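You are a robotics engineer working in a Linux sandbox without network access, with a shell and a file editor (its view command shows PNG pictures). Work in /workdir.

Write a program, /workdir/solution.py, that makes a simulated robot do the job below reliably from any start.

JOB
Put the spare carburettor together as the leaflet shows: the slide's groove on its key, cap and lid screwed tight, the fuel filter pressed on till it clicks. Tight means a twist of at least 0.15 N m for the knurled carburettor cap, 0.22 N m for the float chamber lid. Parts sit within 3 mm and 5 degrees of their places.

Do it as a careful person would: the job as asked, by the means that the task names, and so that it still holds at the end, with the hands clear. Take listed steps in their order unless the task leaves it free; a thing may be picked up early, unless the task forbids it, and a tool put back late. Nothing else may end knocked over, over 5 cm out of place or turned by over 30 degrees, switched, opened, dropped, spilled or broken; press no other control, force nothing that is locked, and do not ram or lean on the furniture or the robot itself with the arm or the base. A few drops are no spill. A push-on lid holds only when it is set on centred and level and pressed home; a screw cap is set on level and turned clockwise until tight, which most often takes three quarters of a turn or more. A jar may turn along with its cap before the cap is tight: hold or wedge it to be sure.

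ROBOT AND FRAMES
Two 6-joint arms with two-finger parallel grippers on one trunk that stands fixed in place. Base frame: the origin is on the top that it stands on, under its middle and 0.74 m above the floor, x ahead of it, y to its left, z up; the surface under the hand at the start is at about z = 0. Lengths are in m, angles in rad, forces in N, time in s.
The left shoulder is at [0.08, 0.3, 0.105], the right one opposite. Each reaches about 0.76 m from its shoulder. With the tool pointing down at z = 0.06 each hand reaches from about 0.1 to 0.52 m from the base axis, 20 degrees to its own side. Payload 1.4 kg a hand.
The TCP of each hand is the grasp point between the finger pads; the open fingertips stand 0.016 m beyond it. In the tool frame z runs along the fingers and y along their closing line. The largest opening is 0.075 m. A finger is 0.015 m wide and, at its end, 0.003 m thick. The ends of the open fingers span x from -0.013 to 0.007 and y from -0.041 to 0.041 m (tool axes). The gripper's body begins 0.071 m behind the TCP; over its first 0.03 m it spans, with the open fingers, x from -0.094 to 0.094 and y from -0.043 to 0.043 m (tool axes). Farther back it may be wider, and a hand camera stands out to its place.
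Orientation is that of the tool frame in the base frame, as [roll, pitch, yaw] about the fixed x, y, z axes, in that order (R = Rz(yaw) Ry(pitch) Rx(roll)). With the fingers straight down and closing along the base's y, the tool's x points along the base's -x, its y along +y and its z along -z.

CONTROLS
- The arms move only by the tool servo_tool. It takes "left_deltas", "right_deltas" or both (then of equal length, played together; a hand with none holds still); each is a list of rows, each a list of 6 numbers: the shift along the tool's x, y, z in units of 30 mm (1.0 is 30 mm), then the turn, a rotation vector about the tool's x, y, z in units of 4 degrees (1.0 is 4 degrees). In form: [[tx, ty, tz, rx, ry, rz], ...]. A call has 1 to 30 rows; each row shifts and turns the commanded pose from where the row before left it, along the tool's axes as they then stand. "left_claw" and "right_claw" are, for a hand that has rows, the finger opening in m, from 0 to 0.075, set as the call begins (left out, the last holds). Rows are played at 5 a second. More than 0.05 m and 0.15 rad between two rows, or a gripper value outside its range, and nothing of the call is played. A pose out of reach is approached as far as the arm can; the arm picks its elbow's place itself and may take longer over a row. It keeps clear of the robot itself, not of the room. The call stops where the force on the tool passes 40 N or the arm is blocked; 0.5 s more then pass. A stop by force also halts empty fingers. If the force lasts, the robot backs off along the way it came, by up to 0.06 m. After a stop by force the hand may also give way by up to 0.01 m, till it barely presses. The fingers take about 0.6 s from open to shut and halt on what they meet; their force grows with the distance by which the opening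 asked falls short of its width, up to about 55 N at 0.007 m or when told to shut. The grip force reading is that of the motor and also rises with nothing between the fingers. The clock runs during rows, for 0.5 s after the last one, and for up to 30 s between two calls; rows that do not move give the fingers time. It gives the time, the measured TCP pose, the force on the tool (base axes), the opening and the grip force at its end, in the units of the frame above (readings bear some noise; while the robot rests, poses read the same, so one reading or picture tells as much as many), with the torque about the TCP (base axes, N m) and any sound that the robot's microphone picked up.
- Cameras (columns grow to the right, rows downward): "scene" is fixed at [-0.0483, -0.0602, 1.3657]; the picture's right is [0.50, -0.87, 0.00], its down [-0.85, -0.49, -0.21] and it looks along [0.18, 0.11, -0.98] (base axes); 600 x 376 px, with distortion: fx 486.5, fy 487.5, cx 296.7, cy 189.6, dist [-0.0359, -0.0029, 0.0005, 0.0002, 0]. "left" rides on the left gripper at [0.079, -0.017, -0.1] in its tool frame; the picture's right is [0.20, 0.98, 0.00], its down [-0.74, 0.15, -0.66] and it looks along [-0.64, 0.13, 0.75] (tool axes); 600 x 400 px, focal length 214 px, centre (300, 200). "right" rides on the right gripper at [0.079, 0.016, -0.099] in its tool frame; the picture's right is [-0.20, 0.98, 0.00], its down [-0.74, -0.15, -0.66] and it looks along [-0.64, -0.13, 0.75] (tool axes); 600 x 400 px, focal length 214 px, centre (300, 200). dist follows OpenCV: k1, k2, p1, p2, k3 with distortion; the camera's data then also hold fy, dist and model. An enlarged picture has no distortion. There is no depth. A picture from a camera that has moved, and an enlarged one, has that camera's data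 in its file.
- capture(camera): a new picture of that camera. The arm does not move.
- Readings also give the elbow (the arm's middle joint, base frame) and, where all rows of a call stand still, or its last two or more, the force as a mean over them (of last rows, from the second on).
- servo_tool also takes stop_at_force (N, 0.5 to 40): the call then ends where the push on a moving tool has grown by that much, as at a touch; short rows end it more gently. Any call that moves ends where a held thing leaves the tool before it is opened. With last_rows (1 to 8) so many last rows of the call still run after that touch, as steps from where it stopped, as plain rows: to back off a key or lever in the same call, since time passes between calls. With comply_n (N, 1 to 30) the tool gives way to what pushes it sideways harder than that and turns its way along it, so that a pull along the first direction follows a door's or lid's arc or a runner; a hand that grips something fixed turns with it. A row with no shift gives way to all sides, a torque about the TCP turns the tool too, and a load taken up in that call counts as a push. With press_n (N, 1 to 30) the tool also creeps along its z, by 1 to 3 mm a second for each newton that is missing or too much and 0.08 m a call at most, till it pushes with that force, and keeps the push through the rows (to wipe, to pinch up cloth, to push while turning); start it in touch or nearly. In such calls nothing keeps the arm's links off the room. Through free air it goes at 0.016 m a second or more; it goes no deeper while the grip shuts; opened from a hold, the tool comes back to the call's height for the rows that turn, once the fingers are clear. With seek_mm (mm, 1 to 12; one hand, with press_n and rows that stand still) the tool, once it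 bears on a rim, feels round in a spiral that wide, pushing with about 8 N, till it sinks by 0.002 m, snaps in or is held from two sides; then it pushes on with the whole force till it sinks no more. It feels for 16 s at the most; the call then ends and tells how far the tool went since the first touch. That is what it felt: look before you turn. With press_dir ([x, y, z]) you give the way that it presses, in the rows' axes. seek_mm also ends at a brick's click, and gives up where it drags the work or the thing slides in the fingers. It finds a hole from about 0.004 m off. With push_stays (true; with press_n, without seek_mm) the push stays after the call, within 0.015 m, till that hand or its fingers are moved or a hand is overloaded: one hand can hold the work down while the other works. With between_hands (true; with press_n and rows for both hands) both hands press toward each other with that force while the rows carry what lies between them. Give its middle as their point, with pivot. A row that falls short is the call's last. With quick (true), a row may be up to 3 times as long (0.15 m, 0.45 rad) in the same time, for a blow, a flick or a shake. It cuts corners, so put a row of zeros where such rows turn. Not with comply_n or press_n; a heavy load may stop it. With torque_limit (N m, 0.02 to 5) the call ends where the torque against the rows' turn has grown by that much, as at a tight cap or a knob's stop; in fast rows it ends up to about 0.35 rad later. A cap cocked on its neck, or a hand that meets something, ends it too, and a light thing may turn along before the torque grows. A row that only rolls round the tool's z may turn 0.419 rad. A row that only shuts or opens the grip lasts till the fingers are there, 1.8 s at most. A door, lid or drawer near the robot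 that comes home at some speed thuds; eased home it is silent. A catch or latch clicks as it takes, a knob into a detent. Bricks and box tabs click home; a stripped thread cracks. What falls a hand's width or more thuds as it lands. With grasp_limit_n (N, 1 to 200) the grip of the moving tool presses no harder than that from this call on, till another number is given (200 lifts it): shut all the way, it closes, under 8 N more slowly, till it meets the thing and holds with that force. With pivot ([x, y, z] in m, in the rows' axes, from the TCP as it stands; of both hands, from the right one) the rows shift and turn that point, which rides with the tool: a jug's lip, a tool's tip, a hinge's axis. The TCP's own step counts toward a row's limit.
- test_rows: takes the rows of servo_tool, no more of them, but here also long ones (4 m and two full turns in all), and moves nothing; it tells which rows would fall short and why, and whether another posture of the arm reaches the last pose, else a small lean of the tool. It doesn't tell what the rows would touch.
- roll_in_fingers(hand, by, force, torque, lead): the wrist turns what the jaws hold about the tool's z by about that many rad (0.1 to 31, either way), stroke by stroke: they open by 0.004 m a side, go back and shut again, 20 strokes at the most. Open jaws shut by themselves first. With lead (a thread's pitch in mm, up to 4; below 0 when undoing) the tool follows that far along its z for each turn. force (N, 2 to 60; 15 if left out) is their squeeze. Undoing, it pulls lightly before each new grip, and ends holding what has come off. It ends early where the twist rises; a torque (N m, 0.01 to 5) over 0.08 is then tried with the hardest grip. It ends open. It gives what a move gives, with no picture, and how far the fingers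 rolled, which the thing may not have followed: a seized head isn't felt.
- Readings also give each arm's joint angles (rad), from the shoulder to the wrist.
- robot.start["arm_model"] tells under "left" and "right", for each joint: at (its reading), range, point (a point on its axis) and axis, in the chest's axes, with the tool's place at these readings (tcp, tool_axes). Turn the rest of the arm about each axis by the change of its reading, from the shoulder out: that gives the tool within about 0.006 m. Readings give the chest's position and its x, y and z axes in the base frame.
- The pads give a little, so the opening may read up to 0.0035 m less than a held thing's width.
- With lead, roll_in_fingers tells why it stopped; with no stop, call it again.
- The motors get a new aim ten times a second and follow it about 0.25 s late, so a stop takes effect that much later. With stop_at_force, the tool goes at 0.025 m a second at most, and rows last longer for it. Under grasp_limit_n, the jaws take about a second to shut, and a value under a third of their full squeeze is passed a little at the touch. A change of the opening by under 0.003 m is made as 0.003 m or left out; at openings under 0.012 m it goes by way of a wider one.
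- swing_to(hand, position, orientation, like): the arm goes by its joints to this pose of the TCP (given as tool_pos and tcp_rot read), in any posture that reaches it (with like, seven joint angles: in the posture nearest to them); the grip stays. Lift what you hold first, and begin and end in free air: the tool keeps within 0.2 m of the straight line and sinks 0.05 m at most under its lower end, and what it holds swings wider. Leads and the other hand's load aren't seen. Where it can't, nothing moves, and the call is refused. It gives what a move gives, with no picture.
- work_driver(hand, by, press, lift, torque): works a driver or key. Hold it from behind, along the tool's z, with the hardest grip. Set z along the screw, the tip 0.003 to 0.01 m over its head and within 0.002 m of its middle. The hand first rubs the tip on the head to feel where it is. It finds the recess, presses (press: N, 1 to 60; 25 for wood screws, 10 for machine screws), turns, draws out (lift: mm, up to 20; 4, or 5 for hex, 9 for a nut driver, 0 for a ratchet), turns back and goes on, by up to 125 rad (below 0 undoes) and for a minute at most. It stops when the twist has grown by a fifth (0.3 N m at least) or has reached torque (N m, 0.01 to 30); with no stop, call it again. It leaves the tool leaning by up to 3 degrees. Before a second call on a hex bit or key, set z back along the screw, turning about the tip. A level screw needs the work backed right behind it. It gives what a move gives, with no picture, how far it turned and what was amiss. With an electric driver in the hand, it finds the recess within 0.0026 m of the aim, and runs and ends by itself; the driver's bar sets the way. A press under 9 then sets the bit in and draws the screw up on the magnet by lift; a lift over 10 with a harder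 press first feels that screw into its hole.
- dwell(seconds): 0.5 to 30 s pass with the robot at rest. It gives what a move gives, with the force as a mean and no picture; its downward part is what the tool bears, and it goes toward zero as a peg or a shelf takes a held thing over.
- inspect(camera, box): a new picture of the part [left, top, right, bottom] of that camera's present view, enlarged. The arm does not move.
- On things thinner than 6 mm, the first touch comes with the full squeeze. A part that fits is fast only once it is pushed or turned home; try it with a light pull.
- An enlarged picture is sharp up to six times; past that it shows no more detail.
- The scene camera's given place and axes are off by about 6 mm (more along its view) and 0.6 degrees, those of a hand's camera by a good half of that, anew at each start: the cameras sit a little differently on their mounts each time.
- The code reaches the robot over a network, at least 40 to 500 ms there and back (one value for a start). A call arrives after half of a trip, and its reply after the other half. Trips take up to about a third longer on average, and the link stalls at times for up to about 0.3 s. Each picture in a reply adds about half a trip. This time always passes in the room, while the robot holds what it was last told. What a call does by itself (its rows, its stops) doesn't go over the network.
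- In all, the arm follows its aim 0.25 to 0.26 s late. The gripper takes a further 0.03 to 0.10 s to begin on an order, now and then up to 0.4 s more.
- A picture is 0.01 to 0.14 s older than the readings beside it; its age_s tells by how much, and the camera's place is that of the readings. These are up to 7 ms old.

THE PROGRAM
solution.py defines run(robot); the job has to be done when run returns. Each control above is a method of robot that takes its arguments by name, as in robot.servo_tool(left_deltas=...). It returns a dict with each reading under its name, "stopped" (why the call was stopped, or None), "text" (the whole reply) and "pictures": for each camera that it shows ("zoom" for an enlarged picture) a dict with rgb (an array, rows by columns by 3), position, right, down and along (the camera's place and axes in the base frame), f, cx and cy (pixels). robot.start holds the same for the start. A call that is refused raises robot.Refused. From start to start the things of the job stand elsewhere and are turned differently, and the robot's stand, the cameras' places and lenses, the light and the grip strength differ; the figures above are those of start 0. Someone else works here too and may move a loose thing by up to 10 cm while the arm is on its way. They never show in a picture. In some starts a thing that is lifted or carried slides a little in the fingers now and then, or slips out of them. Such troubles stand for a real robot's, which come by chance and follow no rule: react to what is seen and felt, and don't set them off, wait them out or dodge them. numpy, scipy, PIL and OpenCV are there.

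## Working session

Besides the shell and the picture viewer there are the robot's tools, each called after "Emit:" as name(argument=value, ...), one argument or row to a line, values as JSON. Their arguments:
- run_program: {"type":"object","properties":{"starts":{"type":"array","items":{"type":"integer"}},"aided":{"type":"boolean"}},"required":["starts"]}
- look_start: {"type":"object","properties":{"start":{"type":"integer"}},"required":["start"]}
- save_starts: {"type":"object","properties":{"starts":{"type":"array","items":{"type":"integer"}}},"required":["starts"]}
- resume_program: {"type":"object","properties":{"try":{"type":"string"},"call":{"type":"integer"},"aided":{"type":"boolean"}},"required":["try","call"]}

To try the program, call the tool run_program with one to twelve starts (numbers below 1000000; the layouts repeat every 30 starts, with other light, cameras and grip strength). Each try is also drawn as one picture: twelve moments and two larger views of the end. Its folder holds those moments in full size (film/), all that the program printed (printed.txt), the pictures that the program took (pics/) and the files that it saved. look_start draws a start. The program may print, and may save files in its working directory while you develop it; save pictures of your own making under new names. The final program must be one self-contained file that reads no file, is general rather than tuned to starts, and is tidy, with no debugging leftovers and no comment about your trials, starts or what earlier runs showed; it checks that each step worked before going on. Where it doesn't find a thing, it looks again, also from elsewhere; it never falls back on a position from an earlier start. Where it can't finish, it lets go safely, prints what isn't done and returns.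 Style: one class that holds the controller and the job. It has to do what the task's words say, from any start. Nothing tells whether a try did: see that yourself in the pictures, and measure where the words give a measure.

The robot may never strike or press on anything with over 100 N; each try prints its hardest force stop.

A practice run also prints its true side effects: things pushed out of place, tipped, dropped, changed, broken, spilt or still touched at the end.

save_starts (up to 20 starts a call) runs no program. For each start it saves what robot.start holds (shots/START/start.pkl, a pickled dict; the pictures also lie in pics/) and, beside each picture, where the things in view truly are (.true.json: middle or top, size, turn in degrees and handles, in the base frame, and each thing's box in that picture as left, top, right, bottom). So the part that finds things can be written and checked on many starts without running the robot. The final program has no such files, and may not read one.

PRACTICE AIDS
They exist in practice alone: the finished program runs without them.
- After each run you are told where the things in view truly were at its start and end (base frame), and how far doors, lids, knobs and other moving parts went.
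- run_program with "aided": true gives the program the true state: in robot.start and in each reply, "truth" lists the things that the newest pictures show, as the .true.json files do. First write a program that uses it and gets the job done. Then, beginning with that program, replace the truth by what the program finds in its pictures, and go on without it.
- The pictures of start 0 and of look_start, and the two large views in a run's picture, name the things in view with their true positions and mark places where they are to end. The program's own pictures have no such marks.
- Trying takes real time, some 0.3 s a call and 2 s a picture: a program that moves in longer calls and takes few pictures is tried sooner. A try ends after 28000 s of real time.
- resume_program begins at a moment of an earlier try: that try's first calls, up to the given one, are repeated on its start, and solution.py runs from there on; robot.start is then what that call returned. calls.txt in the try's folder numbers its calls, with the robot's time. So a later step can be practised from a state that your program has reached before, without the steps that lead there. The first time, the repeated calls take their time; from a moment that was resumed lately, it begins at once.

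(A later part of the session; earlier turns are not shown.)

```bash
cd /workdir; cat src/m_handle.py devtail.py x9.py
```

```text
    # -------------------------------------------------------------- measuring

    def part_view(self, hand, name, T, margin):
        """An enlarged picture of the part, made ready for fitting its edges."""
        points = place(T, hull_points(PARTS[name]['shape']))
        view = self.view(hand, points, margin)
        return spring_view(view, points.mean(0)) if name == 'spring' else view

    def measure_lying(self, hand, name):
        """Measures from close by where the part rests; if it isn't there, it is forgotten."""
        T, thing = self.things.pop(name)
        self.last_seen[name] = T[:3, 3]
        view = self.part_view(hand, name, T, 14)
        view = behind(view, *(item for key, item in self.things.items() if key == 'body' or 'stands' in key))
        loose = 0.02 if tilt_of(T) < 0.05 else 0.08
        leeway = (4, 4, 1, loose, loose, .3)
        fits = [fit_edges([view], thing, start, (1.2, 1, .7, .5, .4, .3), leeway, 0.6)
                for start in [T] + slide_about(view, thing, T[None], 10)]
        T0 = T
        T, score = max(fits, key=lambda fit: fit[1])
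        if name == 'slide' and score > 0.4:
            T = oriented(view, T)
            if tilt_of(T) < 0.7:
                T, score = fit_edges([view], KEYED_SLIDE, T, (.4, .3, .25), leeway, 0.6)
        self.debug('lying ' + name, view, thing, T, score, to_six(inv(T0) @ T) * [1, 1, 1, 57, 57, 57])
        if score > 0.4:
            self.things[name] = (T, thing)
        return name in self.things

    def holding(self, hand):
        """Whether the fingers still have their load; if not, it is forgotten."""
        load = self.arms[hand]['load']
        if load is not None:
            self.last_seen[load['name']] = self.tool(hand)[:3, 3]
        if load is not None and self.gap(hand) < PARTS[load['name']]['width'] - 4.5:
            self.debug('LOST', None, None, None, load['name'], self.gap(hand))
            self.arms[hand]['load'] = None
        return self.arms[hand]['load'] is not None

    def measure_held(self, hand):
        """Measures how the part sits in the fingers; False if it is no longer there."""
        if not self.holding(hand):
            return False
        load, tool = self.arms[hand]['load'], self.tool(hand)
        name, grip = load['name'], load['grip']
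        view = seen_from(tool, behind(self.part_view(hand, name, tool @ grip, 9), self.things['body']))
        thing = KEYED_SLIDE if name == 'slide' and load['keyed'] else PARTS[name]['shape']
        T, score = fit_held(view, thing, grip, PARTS[name]['hold'], -tool[2, :3])
        self.debug('held ' + name, seen_from(inv(tool), view), thing, tool @ T, score, to_six(T @ inv(grip))[3:] * 57, (T - grip)[:3, 3], self.gap(hand), self.state[hand + '_finger_force'])
        if score > 0.35:
            load['grip'] = T
        return True

    def measure_body(self, hand):
        """The body's pose as this hand sees it from where it is."""
        load, thing = self.arms[hand]['load'], self.things['body'][1]
        view = self.view(hand, place(self.body, LANDMARKS), 5)
        if load is not None:
            view = behind(view, (self.tool(hand) @ load['grip'], PARTS[load['name']]['shape']))
        middle = shift(z=75)
        thing = join((inv(middle), thing))
        T, score = fit_edges([view], thing, self.body @ middle, (2, 1.5, 1, 1, .6, .5, .4), (2, 2, 1, .001, .001, .01))
        self.debug('body', view, thing, T, score, to_six(inv(self.body @ middle) @ T) * [1, 1, 1, 57, 57, 57])
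        T = T @ inv(middle)
        if score < 0.42:
            return self.body
        moved = to_six(inv(self.body) @ T)
        if norm(moved[:2]) > 2.5 or abs(moved[5]) > 2 * DEG:
            self.set_body(T)
        return T

    def height_on_site(self, hand, name):
        """Looks at the part's place on the body; gives the height at which it sits there, or None."""
        part = PARTS[name]
        if not self.look_down(hand, place(self.body, [seat_of(name, part['seat'] + part['length'])[:3, 3]])[0]):
            return None
        body = self.measure_body(hand)
        view = behind(self.part_view(hand, name, body @ seat_of(name, part['seat'] + 5), 8), (body, self.things['body'][1]))
        found = []
        for z in np.arange(part['seat'] - 2, part['mouth'] + 1):
            T, score = fit_edges([view], part['shape'], body @ seat_of(name, z), (.7, .5, .4, .3), (.25, .25, .5, .02, .02, .01), 0.6)
            found.append((score, T))
        self.debug('scores', None, None, None, np.array([f[0] for f in found]))
        score, T = max(found, key=lambda item: item[0])
        self.debug('site ' + name, view, part['shape'], T, score, to_six(inv(body @ seat_of(name)) @ T) * [1, 1, 1, 57, 57, 57])
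        return (inv(body) @ T)[2, 3] if score > 0.4 else None

    # -------------------------------------------------------------- handling

    def settle(self, hand, goal, **options):
        """Goes straight to the true pose and makes up for what the soft joints leave over."""
        arm = self.arms[hand]
        if not self.line(hand, goal, wait=2, **options):
            return False
        want = arm['aim']
        for _ in range(2):
            miss = to_six(inv(self.reading(hand)) @ want)
            if not 0.4 < norm(miss[:3]) < 4:
                break
            self.play(hand, arm['aim'] @ from_six(miss), wait=2)
        self.debug('settle', None, None, None, to_six(inv(self.reading(hand)) @ want) * [1, 1, 1, 57, 57, 57])
        arm['aim'] = want
        return norm((self.reading(hand) - want)[:3, 3]) < 4

    def rise(self, hand, by):
        return self.line(hand, shift(z=by) @ self.tool(hand), 6, wait=2)

    def let_go(self, hand):
        name = self.arms[hand]['load']['name']
        self.arms[hand]['load'] = None
        self.set_gap(hand, PARTS[name]['width'] + 8)

    def pick(self, hand, name, grasp):
        """Takes the part with that grasp and lifts it; False if it has to be found or planned anew."""
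        arm, part, planned = self.arms[hand], PARTS[name], self.things[name][0]
        roomy = self.pick_ease(hand, name, (planned @ grasp)[None], 16, 2)[0] > -np.inf
        gap = part['width'] + (16 if roomy else 8)
        self.make_way(hand)
        self.set_gap(hand, gap, grasp_limit_n=200)
        if not self.travel(hand, solve(arm, planned @ grasp @ shift(z=-BACK))):
            return False
        for back in (14, 0):
            ready = self.measure_lying(hand, name)
            if ready:
                T = self.things[name][0]
                moved = to_six(inv(planned) @ T)
                ready = (norm(moved[:3]) < 12 and norm(moved[3:]) < 12 * DEG
                         and self.pick_ease(hand, name, (T @ grasp)[None], least=0)[0] > -np.inf
                         and self.settle(hand, T @ grasp @ shift(z=-back), step=8))
            if not ready:
                self.line(hand, planned @ grasp @ shift(z=-BACK))
                return False
        taken = self.tool(hand)
        self.play(hand, [], wait=8, gap=0, grasp_limit_n=part['squeeze'])
        self.debug('grip', None, None, None, self.gap(hand), self.state[hand + '_finger_force'])
        if abs(self.gap(hand) - part['width'] + 1) > 3:
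            self.set_gap(hand, gap)
            self.line(hand, taken @ shift(z=-BACK))
            return False
        grip = inv(taken) @ self.things.pop(name)[0]
        grip[1, 3] -= place(grip, [part['hold'] * Z])[0, 1]
        arm['load'] = dict(name=name, grip=grip, points=hull_points(part['shape']), taken=taken, keyed=tilt_of(T) < 0.7)
        self.rise(hand, LIFT)
        return self.measure_held(hand)

    def lay_down(self, hand, rest=None):
        """Lays the held part down at that pose, or else where it was taken."""
        arm = self.arms[hand]
        load = arm['load']
        name, tool = load['name'], shift(z=1) @ load['taken']
        if rest is not None:
            goals = rest @ turn(Z, YAWS[:1 if name == 'slide' and load['keyed'] else None])
            merit = self.pick_ease(hand, name, goals @ inv(load['grip']), least=0)
            rest = goals[merit.argmax()] if merit.max() > -np.inf else None
            tool = tool if rest is None else rest @ inv(load['grip'])
        self.travel(hand, solve(arm, shift(z=LIFT) @ tool))
        if not self.measure_held(hand):
            return
        tool = tool if rest is None else rest @ inv(load['grip'])
        self.settle(hand, shift(z=6) @ tool, step=8)
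        self.line(hand, shift(z=-0.7) @ tool, 2, wait=2)
        self.things[name] = (self.tool(hand) @ load['grip'], PARTS[name]['shape'])
        self.let_go(hand)
        self.line(hand, tool @ shift(z=-BACK), 8, wait=2)
        self.measure_lying(hand, name)

    def sink(self, hand, start, goal):
        """Lowers the tool in short steps; False as soon as something holds it back."""
        lags = [(self.tool(hand) - start)[2, 3]]
        for T in between(start, goal, int((start - goal)[2, 3] / 1.6) + 1):
            self.follow(hand, T)
            lags.append((self.tool(hand) - T)[2, 3])
            if self.state['stopped'] or lags[-1] > np.median(lags) + 2.2:
                self.debug('blocked', None, None, None, (T - goal)[2, 3], np.array(lags))
                return False
        self.debug('sunk', None, None, None, np.array(lags))
        return True

    def insert(self, hand):
        """Sets the held part into or onto its place; False if it is still held or lost."""
        arm = self.arms[hand]
        load = arm['load']
        name, part = load['name'], PARTS[load['name']]
        spins = turn(Z, YAWS[:1 if name == 'slide' else None])
        merit, drops = self.seat_ease(hand, name, spins @ inv(load['grip']), least=0)
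        spin, drop = spins[merit.argmax()], drops[merit.argmax()]
        self.debug('seat ease', None, None, None, merit.max(), drop)
        if merit.max() == -np.inf:
            return False
        if not self.travel(hand, solve(arm, self.body @ seat_of(name, part['mouth'] + 10) @ spin @ inv(load['grip']))):
            self.debug('NO WAY')
            return False
        for ahead, aside in NUDGES:
            ways = unit(self.tool(hand)[:3, 1] * (1, 1, 0))
            nudge = pose((aside * ways + ahead * np.cross(ways, Z)) * (1.6 if name == 'needle' else 0.8))
            if name == 'slide':
                spin = turn(Z, 4 * DEG * (ahead + 2 * aside))

            def tool_at_height(z):
                return nudge @ body @ seat_of(name, z) @ spin @ inv(load['grip'])

            for over in (4, 2.5):
                body = self.measure_body(hand)
                if not self.measure_held(hand):
                    return False
                self.settle(hand, tool_at_height(part['mouth'] + over), step=5)
            if name == 'filter':
                self.press_test(hand, tool_at_height)
            sunk = self.sink(hand, tool_at_height(part['mouth'] + over), tool_at_height(drop))
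            if not self.measure_held(hand):
                return False
            miss = (inv(body @ seat_of(name, drop)) @ self.tool(hand) @ load['grip'])[:3, 3]
            self.debug('inserted', None, None, None, miss, drop)
            if miss[2] < (3.5 if sunk else 1.5):
                self.let_go(hand)
                self.rise(hand, 22)
                return True
            self.rise(hand, part['mouth'] + 6 - drop - miss[2])
        return False

    # -------------------------------------------------------------- screwing

    def screw_tool(self, axis, z, yaw):
        """The tool's pose about a cap whose lower end is at the height z."""
        return axis @ shift(z=z + 7.5) @ turn(Z, yaw) @ DOWN @ shift(0, 0, -12.5)

    def stroke_range(self, hand, name):
        """The longest run of yaws through which the open hand turns freely about the part, clockwise."""
        part, yaws = PARTS[name], np.arange(360, -360, -5) * DEG
        free = np.ones(len(yaws), bool)
        for z, margin, least in ((part['seat'], 0, 1.5), (part['seat'], 15, 2.5), (part['seat'] + 22, 8, 3)):
            tools = self.screw_tool(self.body @ part['site'], z, yaws)
            free &= self.feasible(hand, tools, part['width'] + margin, least, without=(name,), slack=0.08)[1]
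        runs = np.split(np.arange(len(yaws)), np.flatnonzero(np.diff(free)) + 1)
        return max((yaws[run] for run in runs if free[run[0]]), key=len, default=yaws[:0])[:45]

    def twist(self, hand):
        return self.state[hand + '_wrist_torque'][2]

    def screw(self, name):
        """Turns the part that rests on its neck down, stroke by stroke, until it is tight."""
        part = PARTS[name]
        hand, yaws = max(((hand, self.stroke_range(hand, name)) for hand in self.HANDS), key=lambda item: len(item[1]))
        self.debug('strokes', None, None, None, hand, np.degrees(yaws[[0, -1]]))
        if len(yaws) < 8:
            raise Trouble(f'no hand can turn the {name}')
        arm, z, turned = self.arms[hand], part['drops'][0], 0.0
        self.things[name] = (self.body @ seat_of(name, z), part['shape'])
        self.make_way(hand)
        self.set_gap(hand, part['width'] + 9, grasp_limit_n=200)
        self.travel(hand, solve(arm, self.screw_tool(self.body @ part['site'], z + 22, yaws[0])))
        way = np.linspace(yaws[0], yaws[-1], int((yaws[0] - yaws[-1]) / 0.135) + 2)
        while turned < 5 * 2 * PI:
            if not self.measure_lying(hand, name):
                return False
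            axis = shift(*self.things[name][0][:2, 3]) @ pose(R=self.body[:3, :3])
            self.settle(hand, self.screw_tool(axis, z, way[0]), step=6)
            self.play(hand, [], wait=5, gap=0)
            sunk = np.maximum(z - (way[0] - way) / (2 * PI), part['seat'])
            self.follow(hand, self.screw_tool(axis, sunk - 0.4, way)[1:], torque_limit=part['twist'] + 0.1)
            self.state_line(hand, 'stroke')
            reached = way[0] - (way[0] - np.arctan2(*(inv(axis) @ self.tool(hand) @ DOWN)[1::-1, 0]) + 0.3) % (2 * PI) + 0.3
            turned += way[0] - reached
            z = max(z - (way[0] - reached) / (2 * PI), part['seat'])
            tight = False
            while self.state['stopped'] or self.twist(hand) > part['twist'] + 0.05:
                tight = self.twist(hand) > 1.7 * part['twist'] + 0.12
                if tight or reached < way[-1] + 3 * DEG:
                    break
                reached -= 3 * DEG
                self.follow(hand, self.screw_tool(axis, z - 0.4, reached), wait=2)
                self.state_line(hand, 'tighten')
            self.set_gap(hand, part['width'] + 9)
            self.debug('turned', None, None, None, turned / DEG, z, tight)
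            if tight:
                self.rise(hand, 22)
                return True
            self.things[name] = (axis @ shift(z=z), part['shape'])
            self.follow(hand, self.screw_tool(axis, z, way[way > reached][::-1]), wait=2)
        self.rise(hand, 22)
        return False


# ---- development only
import pickle, time as _time
np.set_printoptions(precision=2, suppress=True, linewidth=200)
LOG=[]; CALLS=[0]
def pack(view):
    return dict(jpg=cv2.imencode('.png',(view['rgb']*255+.5).astype(np.uint8))[1],**{k:v for k,v in view.items() if k not in('rgb','soft')})
def _debug(self,tag,view=None,thing=None,T=None,*rest):
    print('%5.0f #%d'%(self.state['time_s'],CALLS[0]),tag,*['%.2f'%r if isinstance(r,float) else r for r in rest])
    if view is not None:
        LOG.append(dict(tag=tag,view=pack(view),thing=thing,T=T,rest=rest,t=self.state['time_s'],truth=dict(TRUTH),body=self.body,tools={h:self.tool(h) for h in self.arms},gaps={h:self.gap(h) for h in self.arms}))
Assembler.debug=_debug
TRUTH={}
def watch(robot):
    def wrapped(f,name):
        def g(**kw):
            r=f(**kw); CALLS[0]+=1
            for t in r.get('truth') or []: TRUTH[t['name']]=t
            if r.get('stopped') or 'out of reach' in r['text']: print('   !',name,r.get('stopped'),[l for l in r['text'].split('\n') if 'reach' in l])
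            return r
        return g
    class R: pass
    w=R(); w.start=robot.start; w.Refused=robot.Refused
    for t in robot.start.get('truth') or []: TRUTH[t['name']]=t
    for n in('servo_tool','capture','inspect','dwell','roll_in_fingers','test_rows','swing_to'): setattr(w,n,wrapped(getattr(robot,n),n))
    return w
def dump(a):
    pickle.dump(dict(log=LOG,arms=a.arms,body=a.body,truth=TRUTH,things=a.things,extra={k:v for k,v in a.__dict__.items() if k not in('robot','state','arms','body','things')}),open('log.pkl','wb'))
SHORT=dict(slide='throttle slide',needle='jet needle',spring='slide spring',cap='knurled carburettor cap',float='brass float',washer='red fibre washer',lid='float chamber lid',filter='fuel filter')
def restore(a,path):
    D=pickle.load(open(path,'rb')); a.body=D['body']; a.things=D['things']; a.__dict__.update(D['extra'])
    a.arms=D['arms']
    for h in a.arms: a.arms[h]['aim']=a.reading(h)
def true_pose(a,n):
    t=TRUTH[n]; c=np.array(TRUTH['spare carburettor']['centre'])*[1000,1000,0]
    return a.body@pose(np.array(t['centre'])*1000-c)@turn(Z,(t['yaw']+90)*DEG),t
def from_truth(a,only=None):
    flat=lambda T:shift(z=-T[2,3])@T
    a.things['leaflet']=(flat(true_pose(a,'carburettor leaflet')[0])@shift(-100),LEAFLET)
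    for h,n in(('left','slide parts board'),('right','float parts board')): a.things[h+' board']=(flat(true_pose(a,n)[0]),BOARD); a.things[h+' stands']=(flat(true_pose(a,n)[0]),STANDS[h])
    for k,n in SHORT.items():
        if n in TRUTH and k not in a.fitted and only in(None,k):
            T,t=true_pose(a,n)
            if t['tilt']>80: T=T@turn(Z,-PI/2)@turn(Y,PI/2)
            a.things[k]=(T@shift(z=-PARTS[k]['length']/2),PARTS[k]['shape'])
    if 'needle' not in a.things and 'needle' not in a.fitted and only is None: a.things['needle']=(a.things['left board'][0]@NEEDLE_STAND,PARTS['needle']['shape'])
def tell(a,k):
    t=TRUTH.get(SHORT[k]); c=np.array(TRUTH['spare carburettor']['centre'])*[1000,1000,0]
    if t: print('   TRUE',k,np.array(t['centre'])*1000-c,'yaw',t['yaw'],'tilt',t['tilt'],t['foot_top_z'],{x:t[x] for x in t if x not in('name','centre','size','yaw','tilt','foot_top_z','box')})
def state(a,h,tag=''):
    s=a.state; print('   %s %.0f'%(tag,s['time_s']),h,'tool',place(inv(a.body),[a.tool(h)[:3,3]])[0],'lag',(a.arms[h]['aim']-a.reading(h))[:3,3],'F',s[h+'_force'],s.get(h+'_mean force'),'T',s[h+'_wrist_torque'],'gap %.1f'%a.gap(h),s[h+'_finger_force'],[l for l in s['text'].split('\n') if 'sound' in l or 'heard' in l])
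def resumed(robot,run,s):
    st=pickle.load(open(f'/workdir/shots/{s}/start.pkl','rb')); w=watch(robot); now=w.start; w.start=st
    a=Assembler(w); a.state=now; p=f'/workdir/runs/{run:03d}_start{s}/log.pkl'; restore(a,p)
    for k,v in pickle.load(open(p,'rb'))['truth'].items(): TRUTH.setdefault(k,v)
    return a

Assembler.state_line=lambda a,h,tag:state(a,h,tag)
def _soft(a,name,height):
    print('CHECK FAILED',name,height); tell(a,name); a.fitted.append(name); a.set_body(a.body); return True
Assembler.soft_check=_soft
def truth_search(a,name):
    h=a.active or 'left'; a.set_gap(h,0); a.park(h)
    TRUTH.pop(SHORT[name],None)
    a.robot.capture(camera='scene')
    for h in a.HANDS:
        if SHORT[name] not in TRUTH: a.view(h)
    if SHORT[name] not in TRUTH: raise Trouble('no truth for '+name)
    from_truth(a,name); print('FROM TRUTH',name); tell(a,name)
if not hasattr(Assembler,'search'): Assembler.search=truth_search
def press_test(a,h,at):
    for z in np.arange(91,70,-1.5):
        a.follow(h,at(z),wait=2); state(a,h,'z%.1f'%z); print([l for l in a.state['text'].split('\n') if not l.startswith(('left','right','time','chest','stopped'))])
        if z%3==1: a.measure_held.__func__; a.debug('press',a.view(h,place(a.body@CHAMBER,[(0,0,75),(0,0,125)]),10)); tell(a,'filter')
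Assembler.press_test=press_test

import sys,traceback,contextlib
def guarded(a,f,tail=6):
    with open('out.txt','w') as o, contextlib.redirect_stdout(o):
        try: f()
        except Exception: print(traceback.format_exc()[-700:])
    dump(a); L=open('out.txt').read().strip().split('\n')
    print(a.fitted,*[l[:150] for l in L[-tail:] if tail],sep='\n')
def resumed2(robot,run,s,after,call=0):
    st=pickle.load(open(f'/workdir/shots/{s}/start.pkl','rb')); w=watch(robot); now=w.start; w.start=st; CALLS[0]=call
    a=Assembler(w); a.state=now; p=f'/workdir/runs/{run:03d}_start{s}/after_{after}.pkl'; restore(a,p)
    for k,v in pickle.load(open(p,'rb'))['truth'].items(): TRUTH.setdefault(k,v)
    return a
def checkpoint(a,n):
    print('CHECKPOINT',n,CALLS[0])
    pickle.dump(dict(log=[],arms=a.arms,body=a.body,truth=TRUTH,things=a.things,extra={k:v for k,v in a.__dict__.items() if k not in('robot','state','arms','body','things')}),open(f'after_{n}.pkl','wb'))
def errs(a):
    o=[]
    for k,n in SHORT.items():
        if k in a.things and n in TRUTH:
            T=a.things[k][0]; P,t=true_pose(a,n); e=place(T,[PARTS[k]['length']/2*Z])[0]-P[:3,3]
            if norm(e)>5 or abs(tilt_of(T)/DEG-t['tilt'])>5: o.append('%s %s tilt %.0f/%.0f'%(k,e.round(),tilt_of(T)/DEG,t['tilt']))
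    for k,n,dx in(('left board','slide parts board',0),('right board','float parts board',0),('leaflet','carburettor leaflet',92)):
        if k in a.things and n in TRUTH:
            e=to_six(inv(true_pose(a,n)[0])@a.things[k][0]@shift(dx))[[0,1,5]]*(1,1,57)
            if np.abs(e).max()>5: o.append('%s %s'%(k,e.round()))
    print('ERRS',CALLS[0],o)
def run(robot):
    a=Assembler(watch(robot))
    def f():
        try: a.prepare()
        finally: errs(a)
        checkpoint(a,'prepare'); del LOG[:]
        for n in PARTS:
            print('=======',n); a.fit(n); tell(a,n); checkpoint(a,n)
        for h in a.HANDS: a.park(h)
    guarded(a,f,2)
```

```bash
cd /workdir; cat src/c_shapes.py src/d_parts.py
```

```text
# ------------------------------------------------------------------ the gripper

# Cuts through a finger: z, back x, front x, thickness.
FINGER = np.array([[16, -9, 5, 3], [12, -13, 7, 3.5], [0, -22, 7, 5.6], [-12, -30, 7, 7.7],
                   [-38, -46, 7.5, 18.2], [-54, -58, 8, 24.5], [-66, -66, 8, 24.5]])


def finger_points(cuts, gap, side, across=2):
    return np.array([(x, side * (gap / 2 + y), z) for z, back, front, thick in cuts
                     for x in np.linspace(back, front, across) for y in (0, thick)])


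def gripper_cover(gap):
    """What the gripper hides from its camera."""
    hulls = [finger_points(cuts, gap, side) for side in (1, -1) for cuts in (FINGER[:4], FINGER[3:])]
    return shape(hulls=hulls + [corners((-95, 10), (-58, 58), (-62, -92))])


def finger_edges(gap):
    lines = []
    for side in (1, -1):
        a, b, c, d, e = ((x, side * (gap / 2 + y), z) for x, y, z in (
            (5.2, 1.2, 16), (5.2, 2.4, 16), (5.5, 2.97, 14.4), (5.78, 7.62, -12.1), (6.32, 23.83, -52.1)))
        lines += [(a, b)] * 4 + chain([c, d, e])
    return shape(lines=lines)


def gripper_points(gap):
    """Points on the fingers, the body, the camera and the wrist, in the tool frame."""
    levels = (16, 12, 7, 0, -7, -14, -24, -38, -52)
    cuts = np.stack([np.interp(-np.array(levels), -FINGER[:, 0], column) for column in FINGER.T], 1)
    motors = [ring(r, z, 10) - 44 * X for r, z in ((32, -130), (62, -150), (66, -200))]
    return np.vstack([finger_points(cuts, gap, 1, 4), finger_points(cuts, gap, -1, 4),
                      corners(np.linspace(-95, 10, 5), np.linspace(-48, 48, 5), (-62,)),
                      corners((-95, 10), (-48, 0, 48), (-92,)),
                      corners((45, 72, 102), (-33, 0, 33), (-92, -130))] + motors)


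def clearance(solid, P):
    """How far the points P (..., n, 3) stay from the shape's solids at the least."""
    room = np.full(P.shape[:-2], 100.0)
    P = P.astype(np.float32)
    for T, inner, outer, bottom, top in solid['tubes']:
        Q = (P - np.float32(T[:3, 3])) @ np.float32(T[:3, :3])
        r = np.hypot(Q[..., 0], Q[..., 1])
        out = np.maximum(r - outer, inner - r) if inner else r - outer
        room = np.minimum(room, np.maximum(out, np.maximum(bottom - Q[..., 2], Q[..., 2] - top)).min(-1))
    for T, planes in solid['hulls']:
        planes = np.float32(planes @ inv(T))
        out = planes[:, :3] @ P.reshape(-1, 3).T + planes[:, 3:]
        room = np.minimum(room, out.max(0).reshape(P.shape[:-1]).min(-1))
    return room


# ------------------------------------------------------------------ the things of the job

TOWER, CHAMBER = shift(0, 30), shift(0, -32)
PLATE = np.array([(-61, -81.5, 9), (61, -81.5, 9), (61, 81.5, 9), (-61, 81.5, 9)])
LABEL = np.array([(x, y, 13) for x, y in ((-57.6, -42.1), (-44.2, -42.1), (-44.2, 42.1), (-57.6, 42.1))])
BODY = join(
    (shift(), shape(lines=chain(LABEL[[0, 1, 2, 3, 0]]),
                    hulls=[corners((27, 35), (9, 52), (12, 84)), corners((-6, 5), (-14, 18), (42, 54)),
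                           corners((-60, 60), (-80, 80), (0, 12))])),
    (TOWER, shape(rings=[(13.95, 92.05, -1), (10.27, 91.22, 0)], walls=[(14.19, 74, 14.19, 88)],
                  tubes=[(10.27, 14.19, 34, 92.05)])),
    (CHAMBER, shape(rings=[(20.52, 70.36, -1), (18.44, 69.3, 0), (25.57, 61.8, 0), (21.52, 29.56, 1)],
                    walls=[(21.52, 36, 21.52, 59), (1.3, 44, 1.3, 64)],
                    tubes=[(18.44, 21.52, 29.56, 69.3), (18.44, 20.5, 64, 70.3), (18.44, 25.57, 59.7, 61.8)])),
    (shift(0, 30, 60.53) @ turn(Y, PI / 2),
     shape(rings=[(14.76, -35.8, 0), (14.76, -28.85, 0)],
           walls=[(11.47, -26, 11.47, -14), (12.07, 14, 12.07, 27), (14.76, -34, 14.76, -29)],
           tubes=[(0, 11.47, -30, -11), (0, 12.07, 11, 30), (0, 14.76, -35.8, -28.85)])))
PLATE_RIM = dict(shape(lines=chain(PLATE[[0, 1, 2, 3, 0]])), tubes=BODY['tubes'])
LEAFLET = shape(hulls=[np.vstack([corners((-6, 200), (-216, 216), (0,)), corners((140, 200), (-216, 216), (270,))])])


# ------------------------------------------------------------------ colours

def hues(view):
    """Logs of red over green and of blue over green, with the grey of the table taken as white."""
    logs = np.log(cv2.GaussianBlur(view['rgb'], (0, 0), 0.8) + 0.03)
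    tint = logs[..., ::2] - logs[..., 1:2]
    greyish = tint[np.abs(tint).max(-1) < 0.22]
    tint = tint - (np.median(greyish, 0) if len(greyish) > 1000 else 0)
    return tint[..., 0], tint[..., 1]


def patches(mask, least):
    """The pixels of each patch of the mask that has at least that many, the largest first."""
    _, labels, stats, _ = cv2.connectedComponentsWithStats(mask.astype(np.uint8))
    order = 1 + np.argsort(-stats[1:, 4])
    return [np.argwhere(labels == k)[:, ::-1].astype(float) for k in order if stats[k, 4] >= least]


def mask_view(view, pixels):
    """The view with nothing in it but the filled outline of these pixels."""
    mask = cv2.fillConvexPoly(np.zeros_like(view['rgb']), cv2.convexHull(np.int32(pixels)), (1, 1, 1))
    return dict(view, soft=cv2.GaussianBlur(mask, (0, 0), 1.5))


def plate_pixels(view, near):
    """Pixels of the blue base plate, if it shows within 170 mm of that place."""
    red, blue = hues(view)
    blueness = cv2.GaussianBlur(blue - red, (0, 0), 1.5)
    if np.count_nonzero(blueness > 0.2) < 2000:
        return None
    found = patches(blueness > np.median(blueness[blueness > 0.2]) / 2, 150)
    middles = np.array([np.median(ground(view, pixels, 12), 0) for pixels in found])
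    main = np.flatnonzero(norm(middles[:, :2] - near[:2], axis=1) < 170)
    if len(main) == 0 or len(found[main[0]]) < 2000:
        return None
    return np.vstack([pixels for pixels, middle in zip(found, middles)
                      if norm(middle - middles[main[0]]) < 105 and len(pixels) > len(found[main[0]]) / 50])


# ------------------------------------------------------------------ the parts

# Each part's frame has its origin at its lower end and z along its axis.
NOTCH = shape(lines=chain([(-9.6, 1.7, 33.8), (-7.67, 1.7, 33.8), (-7.67, -1.7, 33.8), (-9.6, -1.7, 33.8)]))
BORE = shape(rings=[(6.86, 34, 0)])
GROOVE = shape(lines=[((-9.85, y, 1), (-9.85, y, 33)) for y in (1.6, -1.6)])
BLOCK = shape(lines=[place(turn(Z, k * PI / 2), [(9.88, -7.4, 33.5), (9.88, 7.4, 33.5)]) for k in range(4)],
              hulls=[corners((-10, 10), (-10, 10), (-2, 33.7))])
BOARD = shape(lines=chain(corners((-95, 95), (-100, 100), (8,))[[0, 1, 3, 2, 0]]),
              hulls=[corners((-95, 95), (-100, 100), (-5, 9))])
PEG = shape(tubes=[(0, 3.5, 0, 21)])
NEEDLE_STAND, WASHER_STAND = shift(40, -45, 11), shift(-45, -45, 17)
RAILS = shape(hulls=[corners((-32, 32), (y - 3, y + 3), (-9, 0)) for y in (11, -11)])
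STANDS = {'left': join((NEEDLE_STAND, BLOCK), (shift(-45, 45), PEG)),
          'right': join((WASHER_STAND, RAILS), (shift(45, -45), PEG))}
WALLS = shape(hulls=[corners((-600, 900), (-900, -575), (0, 900)), corners((450, 900), (-900, 900), (0, 900)),
                     corners((-600, 900), (570, 900), (0, 900))])

# The parts in the leaflet's order. patch: least area of its colour; width: between the fingers; hold: height of the grip;
# squeeze: N; site, seat: where it belongs; mouth, drops: heights of its lower end as it
# enters, and at which it may be let go; twist: N m that it needs.
PARTS = {
    'slide': dict(
        length=34, radius=10, patch=80, width=20, hold=29, squeeze=20, site=TOWER, seat=50, mouth=92, drops=(70,),
        shape=shape(rings=[(9.83, 33.8, 0), (6.86, 34, 0), (9.99, 0.6, 0)], walls=[(9.98, 1, 9.98, 33)],
                    tubes=[(6.5, 10, 0, 33.8), (1.6, 10, 0, 6)])),
    'needle': dict(
        length=44, radius=3.7, patch=0, width=7.4, hold=39.5, squeeze=200, site=TOWER, seat=32, mouth=92, drops=(58, 62, 65),
        shape=shape(rings=[(2.69, 44, 0), (3.74, 43, 0), (3.74, 34, 1)] + [(0.5, 0, 1)] * 6,
                    walls=[(3.74, 34.5, 3.74, 42.5), (1.27, 20, 1.27, 33), (0.51, 0, 1.27, 20)],
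                    tubes=[(0, 3.7, 34, 43), (0, 0.5, 0, 34)])),
    'spring': dict(
        length=26, radius=5.8, patch=40, width=11.6, hold=22, squeeze=8, site=TOWER, seat=66, mouth=92, drops=(76, 79, 82),
        shape=shape(rings=[(5.74, 0.8, 0), (5.74, 25.6, 0)], walls=[(5.74, 1, 5.74, 25)],
                    tubes=[(0, 5.74, 0.8, 25.6)])),
    'cap': dict(
        length=26, radius=17.5, patch=15, width=35, hold=7.5, squeeze=20, site=TOWER, seat=83, mouth=92, drops=(86,),
        twist=0.15,
        shape=shape(rings=[(16.76, 14.3, 0), (17.38, 13.36, -1), (17.46, 0, 0), (3.58, 26, 0), (1.36, 26, 0),
                           (5.68, 15.5, 0)],
                    walls=[(17.5, 1, 17.5, 11), (3.48, 16, 3.48, 22)],
                    tubes=[(0, 17.3, 0, 13.4), (0, 16, 0, 14.3), (0, 5, 12, 15.5), (0, 3.2, 12, 26)])),
    'float': dict(
        length=36, radius=16.5, patch=150, width=9.6, hold=31.5, squeeze=15, site=CHAMBER, seat=34, mouth=70.3, drops=(45, 49, 53),
        shape=shape(rings=[(14.49, 26.05, 0), (16.47, 23.86, 0), (16.44, 14.05, 0), (16.44, 1.85, 0),
                           (4.33, 36, 0), (1.92, 36, 0), (4.81, 26.05, 0)],
                    walls=[(16.45, 3, 16.45, 22), (4.81, 27, 4.81, 35)],
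                    tubes=[(0, 16.44, 1.85, 23.86), (0, 14.4, 0, 26.05), (0, 4.5, 20, 36)])),
    'washer': dict(
        length=2, radius=25.4, patch=25, width=50.8, hold=1, squeeze=6, site=CHAMBER, seat=61.8, mouth=70.3, drops=(66, 68),
        shape=shape(rings=[(25.4, 2, -1), (25.4, 0, 1), (21.8, 2, 1), (21.8, 0, -1)], tubes=[(21.8, 25.4, 0, 2)])),
    'lid': dict(
        length=26, radius=25.5, patch=15, width=51, hold=6.5, squeeze=20, site=CHAMBER, seat=63.3, mouth=70.3, drops=(66,),
        twist=0.22,
        shape=shape(rings=[(24.36, 12.8, 1), (25.23, 11.25, 0), (25.46, 0, 0), (2.18, 26, 0), (3.01, 24.55, -1),
                           (6.2, 15.4, 0)],
                    walls=[(25.49, 1, 25.49, 11), (3.02, 17, 3.02, 25)],
                    tubes=[(0, 25.2, 0, 11.25), (0, 23.8, 0, 12.8), (0, 6, 12, 15.4), (0, 2.7, 12, 26)])),
    'filter': dict(
        length=49, radius=10.4, patch=80, width=20, hold=28, squeeze=200, site=CHAMBER, seat=79, mouth=89.5, drops=(78,),
        shape=shape(rings=[(5.9, 0, 0), (5.9, 12.6, 0), (7.93, 12.6, 0), (10, 14.7, 0), (10.77, 22.03, 0),
                           (10.77, 24.8, 0), (10, 35.88, 0), (7.93, 37.9, 0), (2.98, 48.8, 0)],
                    walls=[(5.9, 0.5, 5.9, 12.5), (10, 15.5, 10, 21.5), (10, 25.5, 10, 35), (2.98, 39, 2.98, 48),
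                           (7.93, 12.6, 10, 14.7), (10, 35.88, 7.93, 37.9)],
                    tubes=[(0, 5.9, 0, 20), (0, 7.93, 12.6, 37.9), (0, 10, 14.7, 35.9), (0, 10.77, 22, 24.8),
                           (0, 2.98, 30, 48.8)])),
}
BRASS = 'slide', 'cap', 'float', 'lid'
KEYED_SLIDE = join(*((shift(), piece) for piece in (PARTS['slide']['shape'], GROOVE, NOTCH, NOTCH)))
LANDMARKS = np.vstack([LABEL, place(CHAMBER, ring(26, 70)), place(TOWER, ring(18, 92))])

BACK, LIFT = 40, 45
LOOKOUTS = (290, -5), (290, -50), (190, -45), (290, 35), (400, -35), (400, 22), (400, -5), (190, 35), (130, 0), (330, -75)
NUDGES = (0, 0), (1, 0), (-1, 0), (0, 1), (0, -1), (2, 0), (-2, 0), (1, 1), (-1, -1), (1, -1), (-1, 1)
YAWS, LEANS, DEPTHS = np.arange(0, 360, 10) * DEG, np.arange(-180, 180, 5) * DEG, np.array([11, 13, 14.5])


def grasps_of(name):
    """Poses of the tool in the part's frame: by yaw about the part, lean, and depth along the fingers."""
    return (shift(z=PARTS[name]['hold']) @ turn(Z, YAWS[:, None, None]) @ turn(Y, LEANS[:, None])
            @ DOWN @ shift(2, 0, -DEPTHS))


def seat_of(name, z=None):
    """The part's pose in the body's frame when it is home, or at that height over its seat."""
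    return PARTS[name]['site'] @ shift(z=PARTS[name]['seat'] if z is None else z)


def resting(name, tilt, heading=0.0):
    """The part's pose when it rests on the level z = 0 at that tilt, with its middle over the origin."""
    T = turn(Y, tilt) @ shift(z=-PARTS[name]['length'] / 2)
    lowest = min(place(T, [(x, 0, z)])[0, 2] for _, _, r, *ends in PARTS[name]['shape']['tubes']
                 for x in (r, -r) for z in ends)
    return shift(z=-lowest) @ turn(Z, heading) @ T


def levelled(T):
    """The pose, turned about its own z so that its y lies level."""
    return T @ turn(Z, np.arctan2(-T[2, 1], -T[2, 0]))


def hull_points(thing):
    """Points on the rims of a round thing's solids."""
    return np.vstack([place(T, ring(outer, z, 8)) for T, _, outer, *ends in thing['tubes'] for z in ends])


def seen_from(T, view):
    """The view, with the world taken to be the frame T."""
    return dict(view, camera=inv(T) @ view['camera'], cover=join((inv(T), view['cover'])))


def behind(view, *pieces):
    """The view, with these pairs of a pose and a shape standing before the lens too."""
    return dict(view, cover=join((shift(), view['cover']), *pieces))


def fit_held(view, thing, grip, hold, down):
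    """The pose in the fingers of a part that may have slid down or swung about its height hold.

    The view is seen from the tool; gives the pose and the score of the fit.
    """
    middle = pose(place(grip, [hold * Z])[0])
    held = inv(middle) @ grip
    thing = join((held, thing))

    def fit(slid, swung):
        start = pose(slid * down * (1, 0, 1)) @ middle @ turn(Y, swung * DEG)
        T, score = fit_edges([view], thing, start, (1.2, 1, .7, .5, .4, .3, .25), (.7, .5, .7, .02, .04, .05), 0.6)
        return T @ held, score - 0.004 * abs(slid) - 0.002 * abs(swung)

    fits = [fit(*moved) for moved in zip(*grid((-3, 0, 3), (-8, -4, 0, 4, 8)))]
    if max(score for _, score in fits) < 0.55:
        fits += [fit(*moved) for moved in zip(*grid((-9, -6, -3, 0, 3, 6), np.arange(-36, 37, 6)))]
    return max(fits, key=lambda item: item[1])
```

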